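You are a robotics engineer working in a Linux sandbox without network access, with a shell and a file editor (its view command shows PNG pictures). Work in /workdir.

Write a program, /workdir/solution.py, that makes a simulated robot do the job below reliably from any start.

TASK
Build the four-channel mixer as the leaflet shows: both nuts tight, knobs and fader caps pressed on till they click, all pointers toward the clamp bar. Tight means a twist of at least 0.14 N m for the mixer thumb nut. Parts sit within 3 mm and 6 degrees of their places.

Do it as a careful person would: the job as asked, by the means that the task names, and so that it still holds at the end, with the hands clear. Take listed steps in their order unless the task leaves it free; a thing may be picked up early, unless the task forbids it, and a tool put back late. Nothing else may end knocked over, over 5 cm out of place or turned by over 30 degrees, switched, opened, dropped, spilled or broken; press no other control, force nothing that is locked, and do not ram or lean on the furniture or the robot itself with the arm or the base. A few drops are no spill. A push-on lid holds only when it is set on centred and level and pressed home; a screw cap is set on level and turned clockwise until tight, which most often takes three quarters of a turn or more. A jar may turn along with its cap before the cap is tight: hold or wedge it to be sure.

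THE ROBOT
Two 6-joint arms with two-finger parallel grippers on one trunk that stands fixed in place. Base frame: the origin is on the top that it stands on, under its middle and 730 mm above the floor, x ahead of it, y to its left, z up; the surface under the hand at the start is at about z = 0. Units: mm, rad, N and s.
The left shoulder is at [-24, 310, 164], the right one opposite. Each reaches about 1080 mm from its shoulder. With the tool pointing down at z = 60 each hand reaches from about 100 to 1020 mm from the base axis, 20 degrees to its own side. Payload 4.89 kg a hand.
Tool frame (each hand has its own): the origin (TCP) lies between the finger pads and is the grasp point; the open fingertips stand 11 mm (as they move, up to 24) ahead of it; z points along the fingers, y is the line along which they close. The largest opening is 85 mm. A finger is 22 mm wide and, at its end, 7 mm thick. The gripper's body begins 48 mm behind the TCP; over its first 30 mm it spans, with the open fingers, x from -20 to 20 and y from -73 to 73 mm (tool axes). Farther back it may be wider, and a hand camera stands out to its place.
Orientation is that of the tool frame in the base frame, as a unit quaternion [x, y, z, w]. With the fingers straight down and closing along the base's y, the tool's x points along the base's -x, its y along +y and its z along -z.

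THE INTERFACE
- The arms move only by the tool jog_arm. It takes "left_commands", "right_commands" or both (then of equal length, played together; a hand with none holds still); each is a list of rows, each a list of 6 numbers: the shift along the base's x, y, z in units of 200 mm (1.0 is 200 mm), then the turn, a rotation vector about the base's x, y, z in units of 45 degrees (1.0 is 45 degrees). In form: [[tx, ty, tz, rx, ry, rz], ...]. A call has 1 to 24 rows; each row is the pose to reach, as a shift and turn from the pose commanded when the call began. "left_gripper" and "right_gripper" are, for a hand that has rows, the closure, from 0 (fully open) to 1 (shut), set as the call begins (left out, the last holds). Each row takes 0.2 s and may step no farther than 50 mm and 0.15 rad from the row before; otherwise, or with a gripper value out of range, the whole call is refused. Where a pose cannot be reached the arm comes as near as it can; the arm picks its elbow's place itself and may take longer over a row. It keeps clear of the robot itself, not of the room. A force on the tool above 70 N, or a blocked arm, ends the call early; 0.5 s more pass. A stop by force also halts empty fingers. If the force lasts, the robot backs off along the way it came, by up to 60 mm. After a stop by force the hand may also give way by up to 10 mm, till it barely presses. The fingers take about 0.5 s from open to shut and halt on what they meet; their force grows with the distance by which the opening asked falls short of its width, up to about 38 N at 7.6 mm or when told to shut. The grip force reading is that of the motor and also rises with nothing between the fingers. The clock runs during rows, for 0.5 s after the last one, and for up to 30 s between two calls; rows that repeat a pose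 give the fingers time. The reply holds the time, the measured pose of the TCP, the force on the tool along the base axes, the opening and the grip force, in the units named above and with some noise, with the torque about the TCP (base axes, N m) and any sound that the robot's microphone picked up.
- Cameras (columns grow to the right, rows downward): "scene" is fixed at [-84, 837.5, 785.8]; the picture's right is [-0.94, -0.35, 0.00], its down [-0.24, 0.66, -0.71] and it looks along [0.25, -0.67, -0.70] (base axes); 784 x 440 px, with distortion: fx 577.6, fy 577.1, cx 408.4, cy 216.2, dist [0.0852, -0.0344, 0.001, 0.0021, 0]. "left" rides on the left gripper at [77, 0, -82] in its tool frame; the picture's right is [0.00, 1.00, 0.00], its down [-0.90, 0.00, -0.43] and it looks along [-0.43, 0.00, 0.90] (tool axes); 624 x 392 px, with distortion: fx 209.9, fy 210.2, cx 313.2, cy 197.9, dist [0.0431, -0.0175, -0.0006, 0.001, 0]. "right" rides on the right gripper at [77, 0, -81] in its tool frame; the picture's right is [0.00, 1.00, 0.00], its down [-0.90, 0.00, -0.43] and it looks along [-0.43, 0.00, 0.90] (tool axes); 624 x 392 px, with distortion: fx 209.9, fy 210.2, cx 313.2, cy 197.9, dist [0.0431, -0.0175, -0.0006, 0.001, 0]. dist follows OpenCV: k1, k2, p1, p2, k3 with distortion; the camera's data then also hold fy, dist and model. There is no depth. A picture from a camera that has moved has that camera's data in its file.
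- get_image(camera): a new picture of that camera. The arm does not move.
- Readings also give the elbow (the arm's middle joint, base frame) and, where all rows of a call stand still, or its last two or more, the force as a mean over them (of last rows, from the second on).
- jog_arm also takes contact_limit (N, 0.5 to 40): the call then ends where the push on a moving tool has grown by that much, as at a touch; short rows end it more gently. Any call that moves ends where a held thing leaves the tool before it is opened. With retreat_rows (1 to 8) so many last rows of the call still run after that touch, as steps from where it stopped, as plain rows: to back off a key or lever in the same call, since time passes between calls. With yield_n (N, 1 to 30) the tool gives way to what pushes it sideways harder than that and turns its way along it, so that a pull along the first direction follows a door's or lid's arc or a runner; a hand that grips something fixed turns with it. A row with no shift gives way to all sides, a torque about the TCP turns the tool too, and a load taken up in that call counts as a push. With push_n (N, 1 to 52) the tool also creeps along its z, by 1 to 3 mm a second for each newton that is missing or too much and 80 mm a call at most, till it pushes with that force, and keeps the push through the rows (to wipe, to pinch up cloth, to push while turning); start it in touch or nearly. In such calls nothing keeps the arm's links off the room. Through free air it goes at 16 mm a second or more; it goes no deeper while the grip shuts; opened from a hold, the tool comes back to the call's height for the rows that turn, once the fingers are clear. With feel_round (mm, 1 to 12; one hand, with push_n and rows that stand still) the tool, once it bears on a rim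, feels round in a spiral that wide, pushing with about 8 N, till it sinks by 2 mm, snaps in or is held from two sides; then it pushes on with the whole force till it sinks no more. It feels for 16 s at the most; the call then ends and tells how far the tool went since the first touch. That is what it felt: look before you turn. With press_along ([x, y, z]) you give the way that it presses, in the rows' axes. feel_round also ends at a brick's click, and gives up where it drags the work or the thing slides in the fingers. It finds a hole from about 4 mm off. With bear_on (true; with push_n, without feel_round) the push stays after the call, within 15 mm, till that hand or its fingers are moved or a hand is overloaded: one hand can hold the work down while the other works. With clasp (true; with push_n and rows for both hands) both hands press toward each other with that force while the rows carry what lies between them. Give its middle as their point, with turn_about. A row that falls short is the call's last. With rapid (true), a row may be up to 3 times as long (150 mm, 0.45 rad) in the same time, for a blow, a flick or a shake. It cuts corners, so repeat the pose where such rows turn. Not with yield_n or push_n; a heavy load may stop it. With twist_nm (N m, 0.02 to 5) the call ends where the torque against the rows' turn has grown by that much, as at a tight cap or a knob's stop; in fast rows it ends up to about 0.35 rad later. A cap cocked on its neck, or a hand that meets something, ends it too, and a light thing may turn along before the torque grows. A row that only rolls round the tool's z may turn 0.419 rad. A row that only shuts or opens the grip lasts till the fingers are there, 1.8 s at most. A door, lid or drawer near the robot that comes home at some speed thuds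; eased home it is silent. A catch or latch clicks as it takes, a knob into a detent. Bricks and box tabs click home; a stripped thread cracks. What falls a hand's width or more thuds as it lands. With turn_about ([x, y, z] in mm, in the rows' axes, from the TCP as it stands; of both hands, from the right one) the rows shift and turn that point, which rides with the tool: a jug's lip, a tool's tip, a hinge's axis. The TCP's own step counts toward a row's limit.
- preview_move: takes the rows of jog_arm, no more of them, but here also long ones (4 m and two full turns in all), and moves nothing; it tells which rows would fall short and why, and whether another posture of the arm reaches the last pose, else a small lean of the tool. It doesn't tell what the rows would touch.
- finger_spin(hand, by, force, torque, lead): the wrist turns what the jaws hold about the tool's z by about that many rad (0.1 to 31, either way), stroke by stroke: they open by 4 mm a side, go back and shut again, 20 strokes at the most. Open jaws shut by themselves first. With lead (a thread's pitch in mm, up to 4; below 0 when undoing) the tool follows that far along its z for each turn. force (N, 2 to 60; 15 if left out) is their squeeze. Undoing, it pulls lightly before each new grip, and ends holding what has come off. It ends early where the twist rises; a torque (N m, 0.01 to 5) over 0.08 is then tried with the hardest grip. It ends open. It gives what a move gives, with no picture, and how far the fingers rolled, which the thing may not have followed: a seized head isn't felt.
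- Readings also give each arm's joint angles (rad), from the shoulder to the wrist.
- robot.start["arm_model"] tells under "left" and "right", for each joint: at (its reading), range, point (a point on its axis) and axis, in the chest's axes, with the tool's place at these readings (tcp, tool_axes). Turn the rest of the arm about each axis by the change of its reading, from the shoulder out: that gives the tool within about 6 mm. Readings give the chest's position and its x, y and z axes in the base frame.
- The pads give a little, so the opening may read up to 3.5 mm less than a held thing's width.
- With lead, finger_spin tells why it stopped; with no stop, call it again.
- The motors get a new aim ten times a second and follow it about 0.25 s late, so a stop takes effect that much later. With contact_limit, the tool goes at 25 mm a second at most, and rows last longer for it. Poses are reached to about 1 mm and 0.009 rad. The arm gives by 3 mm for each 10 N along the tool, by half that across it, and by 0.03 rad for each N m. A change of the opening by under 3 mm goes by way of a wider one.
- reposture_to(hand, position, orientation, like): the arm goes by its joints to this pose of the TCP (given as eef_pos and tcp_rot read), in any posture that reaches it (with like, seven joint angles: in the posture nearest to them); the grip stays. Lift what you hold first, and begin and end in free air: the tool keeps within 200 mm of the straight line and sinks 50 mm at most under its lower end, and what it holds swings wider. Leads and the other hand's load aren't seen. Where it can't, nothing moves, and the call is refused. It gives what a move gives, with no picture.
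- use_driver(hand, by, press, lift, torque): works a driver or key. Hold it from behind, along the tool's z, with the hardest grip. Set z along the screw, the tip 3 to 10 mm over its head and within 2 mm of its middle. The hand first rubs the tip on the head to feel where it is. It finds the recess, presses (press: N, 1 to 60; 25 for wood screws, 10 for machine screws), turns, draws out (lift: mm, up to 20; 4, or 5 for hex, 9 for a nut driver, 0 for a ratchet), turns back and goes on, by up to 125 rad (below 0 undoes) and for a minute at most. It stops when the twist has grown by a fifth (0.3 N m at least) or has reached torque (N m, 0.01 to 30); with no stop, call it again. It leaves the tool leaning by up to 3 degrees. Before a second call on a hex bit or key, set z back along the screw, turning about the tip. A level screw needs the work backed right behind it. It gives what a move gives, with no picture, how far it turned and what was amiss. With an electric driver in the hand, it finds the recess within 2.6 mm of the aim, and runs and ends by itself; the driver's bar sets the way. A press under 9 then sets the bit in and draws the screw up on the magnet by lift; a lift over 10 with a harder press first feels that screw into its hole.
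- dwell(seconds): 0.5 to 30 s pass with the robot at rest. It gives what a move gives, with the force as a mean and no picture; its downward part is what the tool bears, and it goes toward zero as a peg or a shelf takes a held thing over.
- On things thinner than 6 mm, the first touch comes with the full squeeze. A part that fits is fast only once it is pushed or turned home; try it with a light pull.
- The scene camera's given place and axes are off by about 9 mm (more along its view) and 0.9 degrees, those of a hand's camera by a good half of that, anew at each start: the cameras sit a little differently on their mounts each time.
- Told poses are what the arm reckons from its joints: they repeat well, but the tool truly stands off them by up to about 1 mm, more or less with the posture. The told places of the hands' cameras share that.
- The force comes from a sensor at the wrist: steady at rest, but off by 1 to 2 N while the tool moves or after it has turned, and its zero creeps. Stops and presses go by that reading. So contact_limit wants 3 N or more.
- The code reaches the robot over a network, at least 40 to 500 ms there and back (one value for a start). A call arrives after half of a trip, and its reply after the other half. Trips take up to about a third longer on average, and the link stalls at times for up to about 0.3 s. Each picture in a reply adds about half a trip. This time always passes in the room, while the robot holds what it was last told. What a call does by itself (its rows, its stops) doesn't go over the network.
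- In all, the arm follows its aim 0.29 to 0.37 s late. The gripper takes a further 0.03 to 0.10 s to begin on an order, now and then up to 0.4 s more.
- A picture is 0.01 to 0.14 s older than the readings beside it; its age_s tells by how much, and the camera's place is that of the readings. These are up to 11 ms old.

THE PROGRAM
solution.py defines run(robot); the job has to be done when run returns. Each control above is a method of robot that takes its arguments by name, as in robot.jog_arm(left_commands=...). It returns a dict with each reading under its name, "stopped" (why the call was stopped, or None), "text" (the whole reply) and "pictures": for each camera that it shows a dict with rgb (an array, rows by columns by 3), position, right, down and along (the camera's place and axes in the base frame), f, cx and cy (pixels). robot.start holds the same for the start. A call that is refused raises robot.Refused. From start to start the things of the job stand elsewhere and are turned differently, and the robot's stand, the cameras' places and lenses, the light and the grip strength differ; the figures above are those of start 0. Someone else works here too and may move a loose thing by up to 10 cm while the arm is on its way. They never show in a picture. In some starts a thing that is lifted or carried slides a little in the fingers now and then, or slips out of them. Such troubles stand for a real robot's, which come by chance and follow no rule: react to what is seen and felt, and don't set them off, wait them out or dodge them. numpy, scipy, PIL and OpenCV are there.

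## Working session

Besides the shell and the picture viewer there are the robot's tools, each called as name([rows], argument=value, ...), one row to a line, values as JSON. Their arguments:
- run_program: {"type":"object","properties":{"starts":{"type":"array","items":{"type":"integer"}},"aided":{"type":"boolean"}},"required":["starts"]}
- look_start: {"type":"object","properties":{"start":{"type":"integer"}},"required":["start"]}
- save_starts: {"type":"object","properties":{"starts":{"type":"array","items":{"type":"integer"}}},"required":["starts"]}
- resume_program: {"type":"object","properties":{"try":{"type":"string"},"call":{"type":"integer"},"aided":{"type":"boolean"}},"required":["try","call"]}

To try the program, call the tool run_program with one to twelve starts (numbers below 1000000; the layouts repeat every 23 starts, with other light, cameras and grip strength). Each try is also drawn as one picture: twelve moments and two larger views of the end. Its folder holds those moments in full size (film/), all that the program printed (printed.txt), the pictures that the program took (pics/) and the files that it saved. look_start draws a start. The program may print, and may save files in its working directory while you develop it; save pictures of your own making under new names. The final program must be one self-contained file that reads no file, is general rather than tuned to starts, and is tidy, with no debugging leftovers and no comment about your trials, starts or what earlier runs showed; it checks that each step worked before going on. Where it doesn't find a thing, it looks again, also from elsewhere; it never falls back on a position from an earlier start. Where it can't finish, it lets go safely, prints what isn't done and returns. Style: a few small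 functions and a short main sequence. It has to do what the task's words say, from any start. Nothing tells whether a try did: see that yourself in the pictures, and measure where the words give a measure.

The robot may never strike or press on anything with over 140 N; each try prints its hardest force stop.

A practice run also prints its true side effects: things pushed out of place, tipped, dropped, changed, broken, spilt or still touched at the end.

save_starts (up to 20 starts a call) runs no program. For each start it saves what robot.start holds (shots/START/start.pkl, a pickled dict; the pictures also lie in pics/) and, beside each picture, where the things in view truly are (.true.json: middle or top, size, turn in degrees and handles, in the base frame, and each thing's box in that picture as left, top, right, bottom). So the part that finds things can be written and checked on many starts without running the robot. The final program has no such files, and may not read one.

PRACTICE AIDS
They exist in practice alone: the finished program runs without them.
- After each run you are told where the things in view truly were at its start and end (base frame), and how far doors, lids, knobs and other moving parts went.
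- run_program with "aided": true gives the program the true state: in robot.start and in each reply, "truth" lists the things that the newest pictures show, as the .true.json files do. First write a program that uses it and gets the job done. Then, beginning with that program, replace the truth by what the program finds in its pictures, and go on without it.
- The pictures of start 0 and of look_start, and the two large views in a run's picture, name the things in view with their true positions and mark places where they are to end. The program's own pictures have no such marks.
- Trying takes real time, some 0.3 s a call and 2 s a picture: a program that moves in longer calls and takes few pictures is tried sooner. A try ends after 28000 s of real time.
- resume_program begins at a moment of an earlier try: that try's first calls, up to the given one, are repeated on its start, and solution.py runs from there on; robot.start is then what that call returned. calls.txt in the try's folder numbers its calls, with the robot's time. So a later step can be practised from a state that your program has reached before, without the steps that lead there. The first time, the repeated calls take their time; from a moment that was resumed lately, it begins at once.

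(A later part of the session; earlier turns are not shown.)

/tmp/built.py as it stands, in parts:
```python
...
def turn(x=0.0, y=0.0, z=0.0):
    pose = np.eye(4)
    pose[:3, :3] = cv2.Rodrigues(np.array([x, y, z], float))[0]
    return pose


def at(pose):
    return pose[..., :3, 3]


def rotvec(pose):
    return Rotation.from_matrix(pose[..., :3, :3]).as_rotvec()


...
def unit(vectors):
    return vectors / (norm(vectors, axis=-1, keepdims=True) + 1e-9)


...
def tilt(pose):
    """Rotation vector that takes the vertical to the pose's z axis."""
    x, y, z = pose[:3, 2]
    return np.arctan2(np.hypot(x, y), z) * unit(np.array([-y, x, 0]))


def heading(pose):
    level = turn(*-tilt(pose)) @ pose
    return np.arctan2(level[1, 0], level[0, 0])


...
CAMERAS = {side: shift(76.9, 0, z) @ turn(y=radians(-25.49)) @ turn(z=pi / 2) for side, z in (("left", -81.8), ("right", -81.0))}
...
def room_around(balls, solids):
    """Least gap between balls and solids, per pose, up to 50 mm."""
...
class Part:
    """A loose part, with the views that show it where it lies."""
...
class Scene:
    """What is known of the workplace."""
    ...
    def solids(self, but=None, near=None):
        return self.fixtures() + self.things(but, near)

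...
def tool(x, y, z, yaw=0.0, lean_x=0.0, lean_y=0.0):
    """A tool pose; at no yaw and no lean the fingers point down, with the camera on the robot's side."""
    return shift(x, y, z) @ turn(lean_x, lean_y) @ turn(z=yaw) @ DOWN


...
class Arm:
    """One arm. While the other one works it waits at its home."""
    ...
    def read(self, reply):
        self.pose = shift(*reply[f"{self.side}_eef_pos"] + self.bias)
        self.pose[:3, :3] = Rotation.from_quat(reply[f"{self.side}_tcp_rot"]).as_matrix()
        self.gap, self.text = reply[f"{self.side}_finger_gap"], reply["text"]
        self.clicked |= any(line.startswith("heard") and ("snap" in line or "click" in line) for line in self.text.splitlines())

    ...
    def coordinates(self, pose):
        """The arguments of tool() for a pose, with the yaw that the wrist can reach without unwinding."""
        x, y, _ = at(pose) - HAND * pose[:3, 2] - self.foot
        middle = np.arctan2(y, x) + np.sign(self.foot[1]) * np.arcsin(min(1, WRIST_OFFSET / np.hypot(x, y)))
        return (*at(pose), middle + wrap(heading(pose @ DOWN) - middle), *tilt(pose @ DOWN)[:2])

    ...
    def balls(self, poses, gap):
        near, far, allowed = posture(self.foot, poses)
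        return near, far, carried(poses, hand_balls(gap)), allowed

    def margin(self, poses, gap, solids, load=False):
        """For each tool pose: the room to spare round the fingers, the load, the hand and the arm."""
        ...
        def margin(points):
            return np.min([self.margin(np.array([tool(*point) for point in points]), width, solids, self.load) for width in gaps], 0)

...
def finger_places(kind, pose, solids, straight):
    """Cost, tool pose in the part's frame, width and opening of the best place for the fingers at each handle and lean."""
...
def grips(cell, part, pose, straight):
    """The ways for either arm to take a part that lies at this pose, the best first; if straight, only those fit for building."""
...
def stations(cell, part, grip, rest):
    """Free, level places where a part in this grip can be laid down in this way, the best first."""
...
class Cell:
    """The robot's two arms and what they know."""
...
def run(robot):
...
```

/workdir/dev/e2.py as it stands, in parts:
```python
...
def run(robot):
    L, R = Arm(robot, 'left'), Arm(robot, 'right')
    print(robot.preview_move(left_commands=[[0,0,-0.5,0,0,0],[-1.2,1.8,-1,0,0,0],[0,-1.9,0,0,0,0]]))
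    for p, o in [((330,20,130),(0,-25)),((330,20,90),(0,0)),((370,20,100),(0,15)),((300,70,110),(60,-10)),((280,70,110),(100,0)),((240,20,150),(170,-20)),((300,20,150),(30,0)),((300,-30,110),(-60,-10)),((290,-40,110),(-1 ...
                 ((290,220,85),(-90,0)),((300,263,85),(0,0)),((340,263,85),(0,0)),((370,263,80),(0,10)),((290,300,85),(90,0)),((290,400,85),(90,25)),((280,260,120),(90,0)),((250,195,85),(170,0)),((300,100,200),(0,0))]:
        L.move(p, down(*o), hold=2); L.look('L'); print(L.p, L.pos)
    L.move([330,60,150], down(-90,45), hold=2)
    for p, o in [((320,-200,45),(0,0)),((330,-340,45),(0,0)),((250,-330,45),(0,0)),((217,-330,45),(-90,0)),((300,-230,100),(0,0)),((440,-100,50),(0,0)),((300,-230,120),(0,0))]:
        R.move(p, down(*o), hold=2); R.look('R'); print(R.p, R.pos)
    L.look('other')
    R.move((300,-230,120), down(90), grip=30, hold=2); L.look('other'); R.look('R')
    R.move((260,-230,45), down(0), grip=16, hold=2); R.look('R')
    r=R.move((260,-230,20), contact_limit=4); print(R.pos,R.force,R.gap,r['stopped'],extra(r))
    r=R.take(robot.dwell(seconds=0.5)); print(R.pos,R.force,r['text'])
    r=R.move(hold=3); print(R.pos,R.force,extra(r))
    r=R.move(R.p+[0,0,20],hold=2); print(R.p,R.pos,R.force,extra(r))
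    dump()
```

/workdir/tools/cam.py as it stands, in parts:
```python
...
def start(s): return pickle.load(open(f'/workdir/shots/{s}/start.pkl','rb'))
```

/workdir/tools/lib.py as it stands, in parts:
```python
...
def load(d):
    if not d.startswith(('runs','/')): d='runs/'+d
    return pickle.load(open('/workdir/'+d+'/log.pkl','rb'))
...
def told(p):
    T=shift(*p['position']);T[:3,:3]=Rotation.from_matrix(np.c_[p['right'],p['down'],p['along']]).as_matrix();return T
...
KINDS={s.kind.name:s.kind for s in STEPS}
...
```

```bash
cd /workdir; cat src/75_plan.py src/80_work.py
```

```text
# ---------------------------------------------------------------- planning

HOVER = 36  # height over a grip from which the hand looks and comes down
Grip = namedtuple("Grip", "cost arm pose width opening")  # pose: the tool in the part's frame
Move = namedtuple("Move", "grip place station")  # to a place in the case's frame, or else to a free spot


def awkwardness(arm, poses, gap, solids):
    """A cost for working at each tool pose, coming from above; infinite where there is no room."""
    margins = arm.margin(np.concatenate([above(poses, height) for height in (0, HOVER / 2, HOVER)]), gap, solids).reshape(3, -1)
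    cost = np.arccos(np.minimum(-poses[:, 2, 2], 1)) - 0.3 * np.minimum(margins.min(0), 3) - 0.04 * np.minimum(margins[2], 25)
    return np.where(margins.min(0) > 0, cost + 0.004 * np.maximum(norm(at(poses) - arm.foot, axis=1), 550), np.inf)


def finger_places(kind, pose, solids, straight):
    """Cost, tool pose in the part's frame, width and opening of the best place for the fingers at each handle and lean."""
    offsets = np.array([(0, 0)] if straight else list(product((0, 3, -3, 6, -6), (0, 2, -2, -4))))
    for handle, lean in product(kind.handles, [0] if straight else np.arange(-12, 12) * pi / 12):
        nominal = handle.frame @ turn(y=lean) @ DOWN @ shift(z=handle.depth - tip_reach(handle.width))
        if (straight and handle.cost) or (pose @ nominal)[2, 2] > -0.45:
            continue
        tools, options = np.array([nominal @ shift(aside, 0, deeper) for aside, deeper in offsets]), []
        for extra, penalty in ((12, 0), (6, 0.4)):
            opened, shut = finger_points(handle.width + extra), finger_points(handle.width)
            room = room_around(carried(pose @ tools, np.r_[opened, shut]), solids) - 1.3
            own = room_around(carried(tools, np.r_[opened, hand_balls(handle.width)]), [(np.eye(4), kind.shape.solids)]) - 1
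            overhang = np.clip(kind.shape.corners[:, 2].min() - apply(tools, shut[:, :3])[..., 2].min(1), 0, 5)
            cost = handle.cost + penalty + 0.05 * abs(offsets[:, 0]) + 0.25 * abs(offsets[:, 1]) + 0.25 * overhang
            options += [(cost[i] - 0.3 * min(room[i], 3), cost[i], tools[i], handle.width, handle.width + extra) for i in np.flatnonzero((room > 0) & (own > 0))]
        if options:
            yield min(options, key=lambda option: option[0])[1:]


def grips(cell, part, pose, straight):
    """The ways for either arm to take a part that lies at this pose, the best first; if straight, only those fit for building."""
    found, solids = [], cell.scene.solids(part)
    for cost, place, width, opening in finger_places(part.kind, pose, cell.scene.solids(part, at(pose)), straight):
        both = np.array([place, place @ turn(z=pi)])
        for arm in cell.arms:
            for grip, extra in zip(both, awkwardness(arm, pose @ both, opening, solids)):
                if extra < np.inf:
                    found.append(Grip(cost + extra + effort(arm, arm.aim, pose @ grip) + cell.distrust(pose @ grip), arm, grip, width, opening))
    return sorted(found, key=lambda grip: grip.cost)


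def effort(arm, start, goal):
    change = np.subtract(arm.coordinates(goal), arm.coordinates(start))
    return 0.0008 * norm(change[:3]) + 0.12 * norm(change[3:])


def direct_move(cell, part, pose, step):
    """The best move that takes a part from this pose right to its place, or None."""
    options, solids = [], cell.scene.solids(part)
    for grip in grips(cell, part, pose, True)[:12]:
        places = step.place @ np.array(part.kind.twins)
        tools = above(cell.scene.case @ places @ grip.pose, part.kind.drop + 1.5)
        for place, goal, cost in zip(places, tools, awkwardness(grip.arm, tools, grip.width + 6, solids)):
            if cost < np.inf:
                options.append((grip.cost + cost + effort(grip.arm, pose @ grip.pose, goal), Move(grip, place, None)))
    return min(options, key=lambda option: option[0])[1] if options else None


def stations(cell, part, grip, rest):
    """Free, level places where a part in this grip can be laid down in this way, the best first."""
    scene, kind, random = cell.scene, part.kind, np.random.default_rng(0)
    tools = rest.turns @ grip.pose
    turns = rest.turns[(tools[:, 2, 2] < -0.45) & (abs(tools[:, 2, 1]) < 0.2)]
    if not len(turns):
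        return []
    poses = turns[random.integers(len(turns), size=1500)]
    poses[:, :3, 3] = apply(scene.bench, random.uniform((-170, -380, 0), (70, 380, 0), (len(poses), 3)))
    ground = scene.floor(at(poses))
    poses[:, 2, 3] = ground - apply(poses, kind.shape.corners)[..., 2].min(1)
    poses = poses[~scene.uneven(kind, poses, 20) & (ground < 10)]
    room = room_around(carried(poses, kind.balls), scene.things(part) + [(scene.case, CASE_HULL)] + TRUNK)
    poses, room = poses[room > 16][:80], room[room > 16][:80]
    if not len(poses):
        return []
    cost = awkwardness(grip.arm, above(poses @ grip.pose, 5), grip.width + 12, scene.solids(part)) - 0.03 * room
    cost += [effort(grip.arm, part.pose @ grip.pose, pose @ grip.pose) + 0.002 * norm(at(pose) - at(scene.case)) for pose in poses]
    return [poses[i] for i in np.argsort(cost) if cost[i] < np.inf]


def first_move(cell, part, pose, step, stops):
    """The first move of a way to the part's place on which it is laid down so many times, or None."""
    if not stops:
        return direct_move(cell, part, pose, step)
    for grip in grips(cell, part, pose, False)[:40]:
        for station in stations(cell, part, grip, part.kind.rests[stops - 1])[:3]:
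            if first_move(cell, part, station, step, stops - 1):
                return Move(grip, None, station)


def plan(cell, part, step):
    """A part goes right to its place if it can; else it is first stood up in the open, and before that laid there on its side."""
    for stops in range(3 if part.pose[2, 2] < 0.8 else 2):
        if move := first_move(cell, part, part.pose, step, stops):
            return move


def vantage(cell, point, direction):
    """An arm and a tool pose for a close view of a point, about from this direction; or None."""
    options, solids = [], cell.scene.solids()
    leans = [(0, 0)] + [0.45 * spin[:2, 0] for spin in spins(6)]
    ways = [(spin @ turn(y=slant))[:3, 2] for spin in spins(12) for slant in (0.45, 0.8)]
    for arm in cell.arms:
        poses, costs = [], []
        for yaw, lean in product(np.arange(-6, 6) * pi / 6, leans):
            pose = tool(0, 0, 0, yaw, *lean)
            camera = pose @ CAMERAS[arm.side]
            for way in ways:
                right, down, along = -way @ camera[:3, :3]
                if abs(right) < 0.7 * along and -0.5 * along < down < 0.03 * along:
                    poses.append(shift(*point + 180 * way - at(camera)) @ pose)
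                    costs.append(4 * norm(way - direction) + effort(arm, arm.aim, poses[-1]))
        costs = np.where(arm.margin(np.array(poses), 0, solids) > 14, costs, np.inf)
        clear = (i for i in np.argsort(costs) if costs[i] < np.inf and not hidden(cell.scene.fixtures(), at(poses[i] @ CAMERAS[arm.side]), point[None])[0])
        options += [(costs[i], arm, poses[i]) for i in islice(clear, 1)]
    return min(options, key=lambda option: option[0])[1:] if options else None


# ---------------------------------------------------------------- looking round

class Cell:
    """The robot's two arms and what they know."""

    def __init__(self, robot):
        self.scene, self.failures = Scene(), []
        self.arms = left, right = [Arm(robot, side, self.scene) for side in ("left", "right")]
        left.other, right.other = right, left

    def distrust(self, pose):
        """A cost for a grip like one that has failed."""
        return 0.8 * sum(norm(at(pose) - at(failed)) < 15 and norm(rotvec(inv(pose) @ failed)) < 0.2 for failed in self.failures)


def spot_case(scene, view):
    """The case's pose in a view, found by its row of coloured labels, or None."""
    sketch = scene.assembly(10)
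    poses = np.array([shift(x, 0, FACE) @ turn(z=yaw) for x in range(200, 400, 3) for yaw in np.linspace(-0.3, 0.3, 13)])
    poses = np.array([shift(y=y) for y in range(-260, 260, 4)])[:, None] @ poses
    labels = view.pixels(apply(inv(view.pose) @ poses, np.array([block.centre for block in CASE_FRAME if block.colour])))
    colours = sum(np.minimum(sample(likeness(view.logs, colour), labels[:, :, i]), 0.2) for i, colour in enumerate(CHANNELS))
    poses = poses.reshape(-1, 4, 4)[np.argsort(-colours.ravel())[:1000]]
    spread = np.array([4, 4, 6, 0, 0, 0.02])
    cases = [fit(sketch, climb(sketch, pose, [view], spread), [view], spread) for pose in poses[np.argsort(-rating(sketch, poses, [view]))[:5]]]
    case = max(cases, key=lambda pose: agreement(sketch, pose, [view])[0])
    return case if agreement(sketch, case, [view])[0] > 0.5 else None


def find_case(cell):
    """Draws the hands back from the wall, finds the case and sends the arms to either side of it."""
    scene, (left, right) = cell.scene, cell.arms
    for arm in cell.arms:
        arm.settle_at(tool(320, at(arm.aim)[1], 260))
    right.settle_at(tool(330, -430, 260))
    for y, yaw in ((0, 0), (-80, 0.5), (100, -0.5)):
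        left.settle_at(tool(320, y, 240, yaw))
        if (case := spot_case(scene, left.look())) is not None:
            scene.case = shift(*at(case)[:2], FACE) @ turn(z=heading(case))
            scene.bench = above(scene.case, -FACE)
            return
    raise Stuck("the case isn't in sight")


def solve_mount(scene, views, sightings):
    """The case's pose and the camera's mounting error that best fit these views of the case and of the shut finger pads."""
    rows = np.vstack([np.c_[np.eye(3)[:, :2], -view.told[:3, :3]] for view in views])
    x, y, *offset = np.linalg.lstsq(rows, np.concatenate([at(case) - [0, 0, FACE] for case in sightings]), rcond=None)[0]
    guess, shape = shift(x, y, FACE) @ turn(z=np.median([heading(case) for case in sightings])), scene.assembly()
    spread = [9, 9, 0.01, 0.001, 0.001, 0.1, 4, 4, 8, 0.01, 0.01, 0.01]
    terms = [(view, shape, lambda v, change: inv(v.told @ nudge(change[6:])) @ guess @ nudge(change)) for view in views]
    change = adjust(terms, spread, (6, 4, 3, 2, 2), np.r_[np.zeros(6), offset, np.zeros(3)])
    for view in map(copy, views):
        view.free = np.ones_like(view.free)
        terms.append((view, Shape(SHUT_PADS, 1), lambda v, change: inv(v.told @ nudge(change[6:])) @ v.tool))
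    change = adjust(terms, spread, (3, 2, 2), change)
    return guess @ nudge(change), nudge(change[6:])


def calibrate(arm):
    """Finds how the camera truly sits on this hand, from views of the case from several sides."""
    scene, side, views, sightings = arm.scene, np.sign(arm.foot[1]), [], []
    for x, y, z, yaw in ((0, 0, 170, 110), (0, 0, 170, -10), (0, 0, 170, -130), (37, 50, 120, 0), (0, 0, 150, -70), (10, 0, 150, 50)):
        if arm.go(shift(*at(scene.bench)) @ tool(x, side * y, z, side * radians(yaw)), 0):
            view = arm.look()
            if (case := spot_case(scene, view)) is not None:
                views.append(view)
                sightings.append(case)
        if len(views) >= 4:
            case, mount = solve_mount(scene, views, sightings)
            for view in views:
                view.correct(mount)
            if agreement(scene.assembly(), case, views)[0] > 0.65:
                scene.case, scene.bench, arm.mount = case, above(case, -FACE), mount
                return
    raise Stuck(f"the {arm.side} camera's views of the case don't agree")


def lookouts(arm, yaw=0.0):
    """Tool poses from which this arm's camera covers its side of the table."""
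    middle = at(arm.scene.bench)[1]
    places = {"left": [(190, 110, 190, 0.26), (320, middle + 230, 200, 0.26), (340, middle + 410, 200, 0.17)],
              "right": [(430, middle - 70, 190, 0), (190, -130, 190, 0.26), (290, middle - 270, 190, 0.26),
                        (430, middle - 340, 190, 0), (330, middle - 490, 190, 0.17)]}
    return [tool(min(x, 380) if yaw else x, y, z, yaw, 0, lean) for x, y, z, lean in places[arm.side]]


def survey(cell):
    """Calibrates both cameras, measures the board and finds the loose parts."""
    scene, views = cell.scene, []
    for arm in cell.arms:
        calibrate(arm)
        views += [arm.look() for pose in lookouts(arm) if arm.go(pose, 0)]
        arm.settle_at(tool(330, at(scene.bench)[1] + 400 * np.sign(arm.foot[1]), 250))
    scene.bench = fit(Shape([BOARD], 6), scene.bench, [view.among([(scene.case, CASE_HULL)]) for view in views], [2, 2, 0, 0, 0, 0.005])
    scene.search(views)


def find(cell, kind):
    """The loose parts of this kind; if none is known, looks over the table again, each round from other sides."""
    scene, views, last = cell.scene, [], at(max(cell.arms, key=lambda arm: norm(at(arm.aim) - at(arm.home))).aim)
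    for yaw in (0, 1.2, -1.2, 2.3):
        for arm, pose in sorted(((arm, pose) for arm in cell.arms for pose in lookouts(arm, yaw)), key=lambda pair: norm(at(pair[1]) - last)):
            if parts := [part for part in scene.loose if part.kind is kind]:
                return sorted(parts, key=lambda part: -part.score - part.pose[2, 2] - part.studied)
            if arm.go(pose, 0):
                views.append(arm.look())
                scene.search(views[-3:], LIKELY if yaw else 0.45)
    raise Stuck(f"no loose {kind.name} is in sight")


def study(cell, part):
    """Looks at a part that isn't standing upright from both of its ends."""
    for sense in (1, -1):
        way = unit(sense * unit(part.pose[:3, 2] * [1, 1, 0]) + [0, 0, 1]) if sense > 0 else way * [-1, -1, 1]
        arm, pose = vantage(cell, at(part.pose), way) or (None, None)
        if arm and arm.go(pose, 0) and not (part := cell.scene.review(arm.look(), part)):
            return
    part.studied = True


# ---------------------------------------------------------------- handling parts

def holding(arm, grip):
    if arm.load and arm.gap < grip.width - 4:
        arm.load = None
    return bool(arm.load)


def let_go(arm, extra=6):
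    """Opens the fingers a little and lifts them clear."""
    arm.load = None
    arm.stay(2, min(85, arm.gap + extra))
    arm.slide(above(arm.aim, HOVER))


def fetch(cell, part, grip):
    """Looks at a part from just above, takes it and lifts it; tells whether it is in the hand."""
    arm, scene, planned = grip.arm, cell.scene, part.pose @ grip.pose
    cell.failures.append(planned)
    if not arm.go(above(planned, HOVER), grip.opening) or not (part := scene.review(arm.look(), part)):
        return False
    twins = part.pose @ np.array(part.kind.twins)
    part.pose = twins[norm(rotvec(twins @ grip.pose @ inv(planned)), axis=1).argmin()]
    goal = part.pose @ grip.pose
    if norm(at(goal) - at(planned)) > 5 or norm(rotvec(goal @ inv(planned))) > 0.3 or arm.margin(goal[None], grip.opening, scene.solids(part))[0] < -1:
        cell.failures.pop()
        return False
    if arm.slide(above(goal, 22)) and arm.slide(goal, contact_limit=8) and arm.stay(1, 0) and -3 < arm.gap - grip.width < 2.5:
        cell.failures.pop()
        scene.loose.remove(part)
        arm.load, arm.hold = part.kind, inv(grip.pose)
        arm.slide(above(goal, HOVER))
        return holding(arm, grip)
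    let_go(arm, max(0, grip.opening - arm.gap))
    return False


def measure_hold(arm, view):
    """Finds how the load sits in the fingers; tells whether the view shows it there."""
    kind, options = arm.load, []
    spin = 0.3 if kind.round else 0.015
    for spread, handicap in (([1.5, 0.5, 0.2, 0, 0, spin], 0), ([4, 0.5, 4, 0, 0, spin], 0.03), ([4, 0.5, 4, spin / 5, 0.25, spin], 0.06)):
        pose = fit(kind.shape, climb(kind.sketch, view.tool @ arm.hold, [view], np.array(spread), view.tool), [view], spread, view.tool)
        options.append((agreement(kind.shape, pose, [view])[0] - handicap, pose))
    score, pose = max(options, key=lambda option: option[0])
    if score > LIKELY:
        arm.hold = inv(view.tool) @ pose
    return score > LIKELY


def set_down(cell, grip, station=None):
    """Lays the load down at a free spot."""
    arm, part = grip.arm, Part(grip.arm.load, grip.arm.aim @ grip.arm.hold)
    spare = (pose for rest in part.kind.rests[:2] for pose in stations(cell, part, grip, rest)[:3])
    for part.pose in chain([] if station is None else [station], spare):
        arrived = arm.go(above(part.pose @ grip.pose, 25))
        if not holding(arm, grip):
            return
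        if arrived:
            measure_hold(arm, arm.look())
            if not arm.go(above(part.pose @ inv(arm.hold), 15)):
                part.pose = above(arm.aim @ arm.hold, -25)
            arm.slide(above(arm.aim, at(part.pose)[2] - at(arm.aim @ arm.hold)[2] - 0.5), contact_limit=4)
            let_go(arm, 12)
            cell.scene.loose.append(part)
            return
    raise Stuck(f"there is no room to lay the {part.kind.name} down")


def line_up(cell, move):
    """Brings the load over its place, seeing both in one picture; gives the tool pose that seats it, or None."""
    arm, scene, rise = move.grip.arm, cell.scene, move.grip.arm.load.rise
    for _ in range(4):
        if not arm.go(above(scene.case @ move.place @ inv(arm.hold), rise)) or not holding(arm, move.grip):
            return None
        view = arm.look()
        if not measure_hold(arm, view) or not scene.follow_case(view, [(view.tool @ arm.hold, arm.load.shape.solids)]):
            return None
        goal = scene.case @ move.place @ inv(arm.hold)
        if goal[2, 2] > (-0.995 if arm.load is NUT else -0.95) or arm.margin(above(goal, arm.load.drop + 2)[None], arm.gap, scene.solids())[0] < -1:
            return None
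        if norm(at(above(goal, rise)) - at(arm.aim)) < 3 and norm(rotvec(goal @ inv(arm.aim))) < 0.08:
            return goal if arm.slide(above(goal, rise - 7)) else None


def lower(arm, goal, slack):
    """Lowers the load till it bears, feeling round if it meets a rim; gives how far it stays above its seat."""
    arm.clicked = False
    arm.slide(above(goal, -1), contact_limit=4)
    if at(arm.pose)[2] - at(goal)[2] > slack:
        arm.stay(2, push_n=10, feel_round=4)
    return at(arm.pose)[2] - at(goal)[2]


def lay_in(arm, goal):
    slack = arm.load.drop + 3
    return lower(arm, goal, slack) < slack


def press_on(arm, goal):
    arm.clicked = False
    arm.slide(above(goal, -1), contact_limit=4)
    if not arm.clicked:
        arm.stay(4, push_n=20)
    if not arm.clicked:
        arm.stay(2, push_n=22, feel_round=3)
    if arm.clicked:
        arm.stay(3, push_n=12)
    return arm.clicked or at(arm.pose)[2] - at(goal)[2] < 1


def screw_on(arm, goal):
    """Starts a nut on its stud, runs it down in long strokes and tightens it."""
    stud = at(goal @ arm.hold)[:2]
    if lower(arm, goal, 9.5) > 9.5:
        return False
    yaw = arm.coordinates(arm.aim)[3]
    yaws = yaw + np.arange(-56, 57) * 0.1
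    free = arm.margin(np.array([tool(*stud, at(goal)[2] + 2, angle) for angle in yaws]), 31, arm.scene.solids()) > 1.5
    low, high = yaws[:56][~free[:56]].max(initial=yaws[0]) + 0.2, yaws[57:][~free[57:]].min(initial=yaws[-1]) - 0.2
    arm.stay(2, push_n=6)
    start = arm.aim
    arm.play([shift(*stud) @ turn(z=angle) @ shift(*-stud) @ start for angle in np.linspace(0, max(low - yaw, -2), 16)[1:]], push_n=5)
    arm.load = None
    height = at(arm.pose)[2]
    for _ in range(int(50 / (high - low))):
        back = [tool(*stud, height, angle) for angle in np.linspace(arm.coordinates(arm.aim)[3], high, 16)]
        arm.play([arm.aim] * 2 + back, 31)
        sunk = max(height - 0.8 * (high - low) / (2 * pi), at(goal)[2] - 1)
        forth = [tool(*stud, *point) for point in np.linspace((height, high), (sunk, low), 16)]
        height = sunk
        if not arm.play(forth[:1] + forth, 19, twist_nm=0.15):
            break
    for _ in range(4):
        arm.read(arm.robot.finger_spin(hand=arm.side, by=4, force=20, torque=0.24, lead=0.8))
        arm.aim = arm.pose
        if "rose to the torque" in arm.text:
            return True
    return False


def build_in(cell, step, move):
    """Puts the load in its place and lets go; tells whether it is seen to sit there."""
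    arm, scene = move.grip.arm, cell.scene
    seat = screw_on if step.kind is NUT else press_on if step.kind.radius < 20 else lay_in
    for _ in range(3):
        if (goal := line_up(cell, move)) is None:
            return False
        seated = seat(arm, goal)
        if seated or not arm.load:
            let_go(arm)
            view = arm.look()
            scene.follow_case(view, [(scene.case @ step.place, step.kind.shape.solids)])
            return seated and sits_right(scene, step, view)
        arm.slide(above(goal, step.kind.rise))
    return False


def sits_right(scene, step, view):
    place, kind = scene.case @ step.place, step.kind
    views = [view.among([(scene.case, CASE_FRAME[:3])] + [solid for solid in scene.things(near=at(place)) if norm(solid[0] - place) > 1])]
    pose = fit(kind.shape, place, views, kind.level)
    return agreement(kind.shape, pose, views)[0] > LIKELY and norm(at(pose) - at(place)) < 3


def do_step(cell, step):
    """Brings one part to its place, by way of free spots if it lies badly."""
    for _ in range(14):
        parts = find(cell, step.kind)
        if parts[0].pose[2, 2] < 0.98 and not parts[0].studied:
            study(cell, parts[0])
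            continue
        part, move = next(((part, move) for part in parts if (move := plan(cell, part, step))), (None, None))
        if not move:
            raise Stuck(f"no hand can get at the {step.kind.name}")
        if fetch(cell, part, move.grip) and move.station is None and build_in(cell, step, move):
            return cell.scene.built.append(step)
        if holding(move.grip.arm, move.grip):
            set_down(cell, move.grip, move.station)
    raise Stuck(f"the {step.kind.name} won't go to its place")


def run(robot):
    cell = Cell(robot)
    try:
        find_case(cell)
        survey(cell)
        for step in STEPS:
            do_step(cell, step)
        print("The mixer is built.")
    except (Stuck, robot.Refused) as trouble:
        print(f"Stopped: {trouble}. Not done: {', '.join(step.kind.name for step in STEPS[len(cell.scene.built):])}.")
    for arm in cell.arms:
        arm.go(arm.home)
```

```bash
cd /workdir; cat tools/lib.py tools/inv.py; ls tools dev runs
```

```text
import os;os.environ['OMP_NUM_THREADS']=os.environ['OPENBLAS_NUM_THREADS']='1'
import sys,glob,pickle,time,re
import numpy as np,cv2
np.set_printoptions(precision=2,suppress=True,linewidth=200)
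_src=''.join(open(f).read() for f in sorted(glob.glob('/workdir/src/*.py')))
open('/tmp/built.py','w').write(_src);cv2.setNumThreads(1)
exec(compile(_src,'/tmp/built.py','exec'))
def load(d):
    if not d.startswith(('runs','/')): d='runs/'+d
    return pickle.load(open('/workdir/'+d+'/log.pkl','rb'))
def toolpose(r,side):
    p=shift(*r[side+'_eef_pos']);p[:3,:3]=Rotation.from_quat(r[side+'_tcp_rot']).as_matrix();return p
def told(p):
    T=shift(*p['position']);T[:3,:3]=Rotation.from_matrix(np.c_[p['right'],p['down'],p['along']]).as_matrix();return T
try: NOM=pickle.load(open('/tmp/nom.pkl','rb'))
except Exception:
    NOM={}
    for side in ('left','right'):
        A=np.array([inv(toolpose(r,side))@told(r['pictures'][side]) for r in (pickle.load(open(f'/workdir/shots/{k}/start.pkl','rb')) for k in range(40))])
        print(side,at(A).mean(0),at(A).std(0),np.degrees(rotvec(A)).mean(0),np.degrees(rotvec(A)).std(0));NOM[side]=nudge(np.r_[at(A).mean(0),rotvec(A).mean(0)])
    pickle.dump(NOM,open('/tmp/nom.pkl','wb'))
def mkview(l,mount=np.eye(4)):
    v=View(l[2]['pictures'][l[1]],l[1],mount,l[3][l[1]+'_finger_gap']);v.raw=l[2]['pictures'][l[1]]['rgb'];v.side=l[1];v.tag=l[0];v.truth=l[2].get('truth',[]);return v
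def draw(view,items,ctr=None,half=None,sc=2,text='',gamma=0.8,mask=False):
    raw=getattr(view,'raw',None)
    if raw is None: raw=np.uint8(view.rgb)
    if ctr is None: c=np.array([311.5,195.5]);hw=np.array([312,196])
    else: c=view.pixels(apply(inv(view.pose),np.array([ctr],float)))[0];hw=np.array([half,half])
    M=np.array([[-sc,0,(c[0]+hw[0])*sc],[0,-sc,(c[1]+hw[1])*sc]]);size=tuple(int(k) for k in 2*hw*sc)
    im=cv2.warpAffine(raw,M,size,flags=cv2.INTER_CUBIC);im=(255*(im/255)**gamma).astype('u1')
    if mask: im[cv2.Canny(np.uint8(cv2.warpAffine(view.free,M,size)*255),50,100)>0]=(255,0,255)
    for shape,pose in items:
        m=view.match(shape,inv(view.pose)@pose,2)
        if not m: continue
        for q,s,o in zip((m.found-m.offset[:,None]*m.across)@M[:,:2].T+M[:,2],m.strength,m.offset):
            cv2.circle(im,(int(round(q[0])),int(round(q[1]))),1 if sc>1.5 else 0,(0,255,255) if s>0.3 and abs(o)<1 else (255,0,255),-1)
    cv2.putText(im,text,(3,12),0,0.42,(0,0,0),3);cv2.putText(im,text,(3,12),0,0.42,(255,255,0),1)
    return im
def tile(ims,cols,out='/workdir/view/a.png'):
    ims=list(ims)
    while len(ims)%cols: ims.append(np.zeros_like(ims[0]))
    cv2.imwrite(out,np.vstack([np.hstack(ims[i:i+cols]) for i in range(0,len(ims),cols)])[:,:,::-1])
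CY={s:32 for s in range(23)};CY.update({5:-18,16:-18,6:-68,14:-68,21:-68,8:-118,9:82})
def calib(s,L,side,shape=None,pads=None):
    CASE=shape or Shape(CASE_FRAME+list(SLOTS.values()),3)
    V=[mkview(l) for l in L if l[0]=='cal' and l[1]==side];P=shift(293,CY[s%23],54)
    T=[(v,CASE,lambda v,c:inv(v.told@nudge(c[6:]))@P@nudge(c)) for v in V]
    c=adjust(T,[3,3,.01,.0001,.0001,.001,1,1,1,.001,.001,.001],(14,12,10,8,5))
    c=adjust(T,[9,9,.01,.001,.001,.1,4,4,8,.01,.01,.01],(5,3,2,2,2),c)
    if pads:
        for v in V: v.free[:]=1
        c=adjust(T+[(v,pads,lambda v,c:inv(v.told@nudge(c[6:]))@v.tool) for v in V],[9,9,.01,.001,.001,.1,4,4,8,.01,.01,.01],(3,2,2),c)
    for v in V: v.correct(nudge(c[6:]))
    return P@nudge(c),nudge(c[6:]),V,c
def ortho(v,P,x0,x1,y0,y1,z,s):
    Y,X=np.meshgrid(np.arange(y1,y0,-s),np.arange(x1,x0,-s));uv=v.pixels(apply(inv(v.pose)@P,np.stack([X,Y,0*X+z],-1)))
    return cv2.remap(v.raw,np.float32(uv),None,cv2.INTER_CUBIC)
SURV={int(d.split('start')[1])%23:d for d in sorted(glob.glob('runs/01[234]_start*',root_dir='/workdir'))}
def short(n): return n.replace(' mixer','').replace(' channel','').replace('mixer thumb ','').replace('fader ','').replace('clamp ','')
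def wire(view,solids,im,sc=1,col=(255,0,255)):
    for P,bl in solids:
        for b in bl:
            for a,c,*_ in block_edges(b):
                pts=apply(inv(view.pose)@P,np.linspace(a,c,max(2,int(norm(a-c)/6))))
                ok=(pts[:,2]>5)&(np.hypot(pts[:,0],pts[:,1])<1.85*pts[:,2])
                for q in view.pixels(pts[ok]):
                    x,y=int(round((623-q[0])*sc)),int(round((391-q[1])*sc))
                    if 0<=x<im.shape[1] and 0<=y<im.shape[0]: im[y,x]=col
    return im
def truepose(t):
    n=t['name'];c=t['centre']
    if 'strip' in n: return shift(*c)@turn(z=radians(t['yaw']+90))@shift(z=8)
    if 'nut' in n: return shift(*c)@turn(z=radians(t['yaw']))
    return shift(*c)@turn(z=radians(t['yaw']+90))
def blocks_of(n):
    if 'strip' in n: return strip_blocks(n.split()[0])
    if 'knob' in n: return knob_blocks(n.split()[0])
    return BAR_BLOCKS if 'bar' in n else NUT_BLOCKS if 'nut' in n else CAP_BLOCKS
PADS_=Shape([box(-8.7,8.7,s*0.5,s*6,-11.7,24.3,'any') for s in(-1,1)],1)

KINDS={s.kind.name:s.kind for s in STEPS}
def kindof(n): return KINDS[n.replace(' mixer','').replace(' channel','').replace('mixer ','')]
def compare(kind,P,truth):
    tr=[t for t in truth if 'tilt' in t and 'case' not in t['name'] and 'leaflet' not in t['name'] and 'board' not in t['name'] and kindof(t['name']) is kind]
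    if not tr: return None
    c=at(P@shift(z=-8 if 'strip' in kind.name else 0));t=min(tr,key=lambda t:norm(c-t['centre']));e=c-t['centre']
    if norm(e)>18: return None
    per=360/len(kind.twins);dy=0 if t['tilt']>30 or kind is NUT else (np.degrees(heading(P))-t['yaw']-90+per/2)%per-per/2
    return np.r_[e,dy,np.degrees(np.arccos(P[2,2].clip(-1,1))),t['tilt']]
exec(open('/workdir/tools/lib.py').read())
CAL,TR=pickle.load(open('dev/cal.pkl','rb'))
for s in map(int,sys.argv[1:]):
  L=load(SURV[s]);sc=Scene();t0=time.time();M={};msg=''
  c=spot_case(sc,mkview([l for l in L if l[0]=='first'][0]))
  if c is None or norm(at(c)[:2]-(293,CY[s]))>15: msg+=' FIRST %s'%(c is not None and at(c))
  for side in('left','right'):
    V=[mkview(l) for l in L if l[0]=='cal' and l[1]==side];S=[spot_case(sc,v) for v in V]
    if any(x is None for x in S): msg+=' unseen %s'%[x is None for x in S]
    case,M[side]=solve_mount(sc,[v for v,x in zip(V,S) if x is not None],[x for x in S if x is not None])
    d=norm(at(M[side])-at(CAL[s,side][1]))
    if d>0.5: msg+=' mount %.1f'%d
  sc.case,sc.bench=case,above(case,-FACE);t1=time.time()
  V=[mkview(l,M[l[1]]) for l in L if l[0]=='survey']
  sc.bench=fit(Shape([BOARD],6),sc.bench,[v.among([(sc.case,CASE_HULL)]) for v in V],[2,2,0,0,0,.005])
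  sc.search(V)
  for p in sc.loose:
    e=compare(p.kind,p.pose,TR[s])
    if e is None:
      if p.kind is not CAP or p.score<0.45: msg+='\n    ? %s %.2f %s'%(p.kind.name,p.score,at(p.pose).round())
    elif norm(e[:3])>3 or abs(e[3])>15 or abs(e[4]-e[5])>(8 if p.kind.radius<20 else 2.5) or p.score<.42: msg+='\n    %s %.2f %s'%(p.kind.name,p.score,e.round(1))
  pickle.dump((sc.case,sc.bench,[(p.kind.name,p.pose,p.score) for p in sc.loose]),open(f'dev/scene{s}.pkl','wb'))
  print(s,'t',round(t1-t0),round(time.time()-t1),(at(sc.bench)[:2]-(293,CY[s])).round(1),np.degrees(heading(sc.bench)).round(2),[k.name for k in sc.missing().elements()] or '',msg,flush=True)
dev:
base.py
cal.pkl
e1.py
e2.py
e3.py
e4.py
e5.py
e6.py
e7.py
ex.py
m0.pkl
s1.py
scene0.pkl
scene1.pkl
scene10.pkl
scene11.pkl
scene12.pkl
scene13.pkl
scene14.pkl
scene15.pkl
scene16.pkl
scene17.pkl
scene18.pkl
scene19.pkl
scene2.pkl
scene20.pkl
scene21.pkl
scene22.pkl
scene3.pkl
scene4.pkl
scene5.pkl
scene6.pkl
scene7.pkl
scene8.pkl
scene9.pkl
src_v0

runs:
002_start1
004_start0
005_start0
006_start0
007_start0
008_start0
009_start0
010_start0
011_start0
012_start0
012_start21
012_start8
012_start9
013_start1
013_start10
013_start11
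013_start12
013_start13
013_start2
013_start23
013_start3
013_start4
013_start5
013_start6
013_start7
014_start14
014_start15
014_start16
014_start17
014_start18
014_start19
014_start20
014_start22

tools:
ba.py
cam.py
inv.py
invr.py
lib.py
mont.py
ov.py
recal.py
show.py
sl.py
truth.py
```

```bash
cd /workdir; (python tools/inv.py $(seq 0 22) >/tmp/o1 2>&1 &) ; cat dev/base.py | head -70; python -c "
import pickle
s=pickle.load(open('shots/0/start.pkl','rb'));print({k:(type(v).__name__) for k,v in s.items()});print(s['arm_model']['left']['point'][0]);print(s['pictures']['left'].keys())"; ls runs/011_start0; head -c 1500 runs/011_start0/calls.txt
```

```text
import pickle, time
import numpy as np, cv2
from scipy.spatial.transform import Rotation as Rot

DOWN = Rot.from_quat([0, 1, 0, 0])
def down(yaw=0.0, lean=0.0, side=0.0):
    return Rot.from_euler('z', yaw, degrees=True) * Rot.from_euler('y', -lean, degrees=True) * Rot.from_euler('x', side, degrees=True) * DOWN
LOG = []
class Arm:
    def __init__(s, robot, side):
        s.robot, s.side = robot, side
        s.take(robot.start); s.sync()
    def take(s, r):
        s.r = r
        s.pos = np.array(r[s.side + '_eef_pos']); s.rot = Rot.from_quat(r[s.side + '_tcp_rot'])
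        s.force = np.array(r[s.side + '_force']); s.gap = r[s.side + '_finger_gap']
        return r
    def sync(s):
        s.p, s.R = s.pos.copy(), s.rot
    def rows(s, p, R, step=45, turn=0.14):
        d = np.array(p, float) - s.p; w = (R * s.R.inv()).as_rotvec()
        n = int(max(1, np.ceil(np.linalg.norm(d) / step), np.ceil(np.linalg.norm(w) / turn)))
        return [list(map(float, np.r_[d / 200, w / (np.pi / 4)] * (i + 1) / n)) for i in range(n)]
    def move(s, p=None, R=None, grip=None, step=45, hold=0, **kw):
        p = s.p if p is None else np.array(p, float); R = s.R if R is None else R
        while True:
            rows = s.rows(p, R, step); last = len(rows) + hold <= 24
            rows = rows + [rows[-1]] * hold if last else rows[:min(24, len(rows) - 1)]
            a = {s.side + '_commands': rows, **kw}
            if grip is not None: a[s.side + '_gripper'] = float(np.clip(1 - grip / 85, 0, 1))
            r = s.take(s.robot.jog_arm(**a))
            e = np.array(rows[-1]); s.p = s.p + e[:3] * 200; s.R = Rot.from_rotvec(e[3:] * np.pi / 4) * s.R
            if np.linalg.norm(s.p - s.pos) > 15 and not kw: print('SHORT', p, s.pos, [l for l in r['text'].split('\n') if not l.startswith(('left_','right_','chest','clock'))]); s.sync(); return r
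            if r['stopped'] or 'push_n' in kw or 'yield_n' in kw: s.sync()
            if last or r['stopped']: return r
    def look(s, tag=''):
        r = s.robot.get_image(camera=s.side)
        LOG.append((tag, s.side, r, {k: v for k, v in s.r.items() if k != 'pictures'}))
        return r['pictures'][s.side]
def dump(name='log.pkl'):
    pickle.dump(LOG, open(name, 'wb'))
{'stopped': 'NoneType', 'text': 'str', 'clock': 'float', 'left_eef_pos': 'list', 'left_tcp_rot': 'list', 'left_force': 'list', 'left_torque': 'list', 'left_finger_gap': 'float', 'left_grasp_force': 'float', 'left_joint angles': 'list', 'left_elbow': 'list', 'right_eef_pos': 'list', 'right_tcp_rot': 'list', 'right_force': 'list', 'right_torque': 'list', 'right_finger_gap': 'float', 'right_grasp_force': 'float', 'right_joint angles': 'list', 'right_elbow': 'list', 'chest position': 'list', 'chest axes': 'list', 'pictures': 'dict', 'arm_model': 'dict'}
[60.0, 420.0, 0.0]
dict_keys(['position', 'right', 'down', 'along', 'f', 'cx', 'cy', 'fy', 'dist', 'model', 'age_s', 'rgb'])
calls.txt
film
film.png
log.pkl
pics
printed.txt
solution.py
1 2.4 s jog_arm
2 2.6 s get_image
3 4.1 s jog_arm
4 5.5 s jog_arm
5 7.3 s jog_arm
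6 8.5 s jog_arm
7 8.8 s get_image
8 10.7 s jog_arm
9 12.1 s jog_arm
10 12.3 s get_image
11 15.1 s jog_arm
12 15.3 s get_image
13 16.7 s jog_arm
14 17.9 s jog_arm
15 18.1 s get_image
16 20.6 s jog_arm
17 20.9 s get_image
18 22.4 s jog_arm
19 23.9 s jog_arm
20 25.1 s jog_arm
21 26.3 s jog_arm
22 26.5 s get_image
23 27.5 s jog_arm
24 30.2 s jog_arm
25 30.4 s get_image
26 33.0 s jog_arm
27 33.2 s get_image
28 35.5 s jog_arm
29 37.6 s jog_arm
30 38.8 s jog_arm
31 39.0 s get_image
32 42.2 s jog_arm
33 42.4 s get_image
34 43.9 s jog_arm
35 45.4 s jog_arm
36 46.6 s jog_arm
37 47.8 s jog_arm
38 48.0 s get_image
39 50.3 s jog_arm
40 51.8 s jog_arm
41 52.0 s get_image
42 53.5 s jog_arm
43 57.6 s jog_arm
44 57.8 s get_image
45 59.1 s jog_arm
46 60.4 s jog_arm
47 60.7 s get_image
48 64.8 s jog_arm
49 65.0 s get_image
50 66.6 s jog_arm
51 68.2 s jog_arm
52 69.6 s jog_arm
53 71.0 s jog_arm
54 71.2 s get_image
55 75.8 s jog_arm
56 78.1 s jog_arm
57 78.3 s get_image
58 80.9 s jog_arm
59 81.1 s get_image
60 82.5 s jog_arm
61 83.7 s jog_arm
62 83.9 s get_image
63 86.1 s jog_arm
64 89.5 s jog_arm
65 90.9 s jog_arm
66 91.1 s get_image
67 92.5 s jog_arm
68 93.9 s jog_arm
69 95.1 s jog_arm
70 95.3 s get_image
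71 96.6 s jog_arm
72 96.9 s get_image
73 99.4 s jog_arm
74 100.8 s jog_arm
75 101.0 s get_image
76 102.1 s jog_arm
77 104.2 s jog_arm
78 105.9 s jog_arm
79 107.3 s jog_arm
80 107.5 s get_image
81 108.9 s jog_arm
```

```bash
cd /workdir; mkdir -p dev/sc0; cp dev/scene*.pkl dev/sc0/; cat > tools/fake.py <<'EOF'
exec(open('/workdir/tools/lib.py').read())
import traceback
class Refused(Exception): pass
class FV:
    def __init__(s,picture,side,mount,gap):
        s.told=told(picture);s.tool=s.told@inv(CAMERAS[side]);s.pose=s.told
    def correct(s,m):pass
    def among(s,x):return s
class Fake:
    Refused=Refused
    def __init__(s,n):
        s.start=pickle.load(open(f'/workdir/shots/{n}/start.pkl','rb'));s.t=0;s.calls=0;s.pics=0
        s.P={k:told(s.start['pictures'][k])@inv(CAMERAS[k]) for k in('left','right')};s.gap={k:85 for k in s.P};s.width={k:0 for k in s.P}
        s.b={k:at(s.P[k])-s.start[k+'_eef_pos'] for k in s.P}
    def reply(s,text=''):
        r={'stopped':None,'text':text}
        for k in s.P: r[k+'_eef_pos']=list(at(s.P[k])-s.b[k]);r[k+'_tcp_rot']=list(Rotation.from_matrix(s.P[k][:3,:3]).as_quat());r[k+'_finger_gap']=s.gap[k]
        return r
    def jog_arm(s,**a):
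        k='left' if 'left_commands' in a else 'right';rows=np.array(a[k+'_commands']);assert 1<=len(rows)<=24
        m=3 if a.get('rapid') else 1;last=s.P[k]
        for r in rows:
            P=turn(*r[3:]*pi/4)@s.P[k];P[:3,3]=at(s.P[k])+200*r[:3]
            w=rotvec(P@inv(last));roll=abs(unit(w)@last[:3,2])>0.9999
            if norm(at(P)-at(last))>50*m or norm(w)>(max(0.419*(roll and norm(at(P)-at(last))<0.2),0.15*m)): raise Refused(f'row {norm(at(P)-at(last))} {norm(w)} {a.keys()}')
            last=P
        s.P[k]=last;s.t+=0.2*len(rows)+0.7;s.calls+=1
        if k+'_gripper' in a:
            g=85*(1-a[k+'_gripper']);assert 0<=a[k+'_gripper']<=1
            s.gap[k]=max(g,s.width[k])
        return s.reply('heard: snap' if 'contact_limit' in a else '')
    def finger_spin(s,hand,**a): s.t+=20;return s.reply('rose to the torque')
    def get_image(s,camera):
        s.pics+=1;s.t+=.3;T=s.P[camera]@CAMERAS[camera]
        return {'pictures':{camera:dict(position=at(T),right=T[:3,0],down=T[:3,1],along=T[:3,2])}}
View=FV
VERB='-v' in sys.argv
for n in [int(a) for a in sys.argv[1:] if a!='-v']:
    case,bench,parts=pickle.load(open(f'/workdir/dev/sc0/scene{n%23}.pkl','rb'));R=Fake(n);out=[]
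    if '_fetch' not in globals(): _fetch,_go,_plan=fetch,Arm.go,plan
    spot_case=lambda sc,v:case
    solve_mount=lambda *a:(case,np.eye(4))
    agreement=lambda *a:(1,100)
    fit=lambda shape,pose,*a:pose
    def search(sc,views,enough=0):
        if not sc.loose and not sc.built: sc.loose=[Part(KINDS[k],p,[],s) for k,p,s in parts]
    Scene.search=search;Scene.review=lambda sc,v,p:p;Scene.follow_case=lambda *a:True
    measure_hold=lambda *a:True
    sits_right=lambda *a:True
    def fetch(cell,part,grip):
        R.width[grip.arm.side]=grip.width;ok=_fetch(cell,part,grip);R.width[grip.arm.side]=0
        if not ok: out.append(f'FETCHFAIL {part.kind.name}')
        return ok
    def go(arm,goal,gap=None):
        t=time.time();ok=_go(arm,goal,gap)
        if not ok: out.append(f'NOGO {arm.side} {np.round(arm.coordinates(arm.aim),1)} -> {np.round(arm.coordinates(goal),1)} m={arm.margin(goal[None],arm.gap if gap is None else gap,arm.scene.solids(),arm.load)} {traceback.extract_stack()[-2].name} {time.time()-t:.0f}s')
        elif time.time()-t>4: out.append(f'slow go {time.time()-t:.0f}')
        return ok
    Arm.go=go
    def plan(cell,part,step):
        t=time.time();m=_plan(cell,part,step)
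        if VERB or not m or m.station is not None or time.time()-t>5:
            out.append(f'{step.kind.name} at {at(part.pose).round()} tilt {np.degrees(norm(tilt(part.pose))):.0f}: '+('NOPLAN' if not m else f'{m.grip.arm.side} w{m.grip.width} c{m.grip.cost:.1f} {np.round(m.grip.arm.coordinates(part.pose@m.grip.pose)[3:],2)} -> {"place" if m.station is None else np.round(m.grip.arm.coordinates(m.station@m.grip.pose),2)}')+f' {time.time()-t:.0f}s')
        return m
    t0=time.time();print('==',n)
    try: run(R)
    except Exception: print(traceback.format_exc()[-900:])
    seen=[]
    for o in out:
        if o not in seen: seen.append(o)
    print('   '+'\n   '.join(seen[:40 if VERB else 9]));print(f'   sim {R.t:.0f} calls {R.calls} pics {R.pics} cpu {time.time()-t0:.0f}',flush=True)
EOF
timeout 550 python tools/fake.py 3 -v
```

```text
== 3
Stopped: no hand can get at the yellow strip. Not done: yellow strip, green strip, blue strip, clamp bar, thumb nut, thumb nut, red knob, red knob, yellow knob, yellow knob, green knob, green knob, blue knob, blue knob, fader cap, fader cap, fader cap, fader cap.
   red strip at [293. 330.  43.] tilt 0: left w37 c0.5 [ 0.04 -0.   -0.  ] -> place 0s
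   yellow strip at [462. -36.  34.] tilt 0: NOPLAN 1s
   sim 62 calls 34 pics 20 cpu 2
```

```bash
cd /workdir; cat > /tmp/t.py <<'EOF'
exec(open('/workdir/tools/fake.py').read().split("VERB=")[0])
case,bench,parts=pickle.load(open(f'/workdir/dev/sc0/scene3.pkl','rb'));R=Fake(3);cell=Cell(R);sc=cell.scene;sc.case,sc.bench=case,bench
sc.loose=[Part(KINDS[k],p,[],s) for k,p,s in parts]
for a in cell.arms: a.home=a.aim=tool(330, at(sc.bench)[1] + 400 * np.sign(a.foot[1]), 250)
for p in sc.loose: print(p.kind.name,at(p.pose).round(),np.degrees(heading(p.pose)).round())
p=[p for p in sc.loose if p.kind.name=='yellow strip'][0]
F=list(finger_places(p.kind,p.pose,sc.solids(p,at(p.pose)),True));print(len(F))
for c,pl,w,o in F:
  for a in cell.arms:
    T=p.pose@np.array([pl,pl@turn(z=pi)]);near,far,hand,al=a.balls(T,o);S=sc.solids(p)
    print(a.side,al,room_around(hand,S),room_around(far,S),room_around(near[:,6:],S),a.margin(T,o,S))
G=grips(cell,p,p.pose,False);print(len(G))
for g in G[:10]: print(g.cost,g.arm.side,np.round(g.arm.coordinates(p.pose@g.pose),2),len(stations(cell,p,g,p.kind.rests[0])))
EOF
python /tmp/t.py; cat /tmp/o1
```

```text
blue strip [293. 262.  43.] -2.0
blue knob [ 173. -165.    9.] -142.0
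blue knob [141. 114.   9.] -41.0
green knob [ 290. -406.    9.] 163.0
green knob [ 396. -348.   18.] -171.0
green strip [208. 478.  34.] 165.0
red knob [ 438. -208.    9.] -109.0
red strip [293. 330.  43.] 2.0
red knob [ 322. -227.   18.] -32.0
yellow knob [ 475. -223.    9.] 58.0
yellow strip [462. -36.  34.] -97.0
thumb nut [ 362. -437.    7.] -110.0
thumb nut [ 411. -149.    7.] 30.0
yellow knob [ 94. -92.   9.] 1.0
clamp bar [ 144. -286.   11.] -101.0
fader cap [ 262. -367.   16.] -2.0
fader cap [ 125. -234.    7.] 6.0
fader cap [ 436. -263.    7.] -43.0
fader cap [ 472. -134.    7.] -66.0
1
left [ True  True] [-14.36 -14.36] [-35.12 -35.12] [31.18 31.18] [-86.24 -86.24]
right [ True  True] [-14.36 -14.36] [26.96 26.96] [50. 50.] [-36.71 -36.71]
0
```

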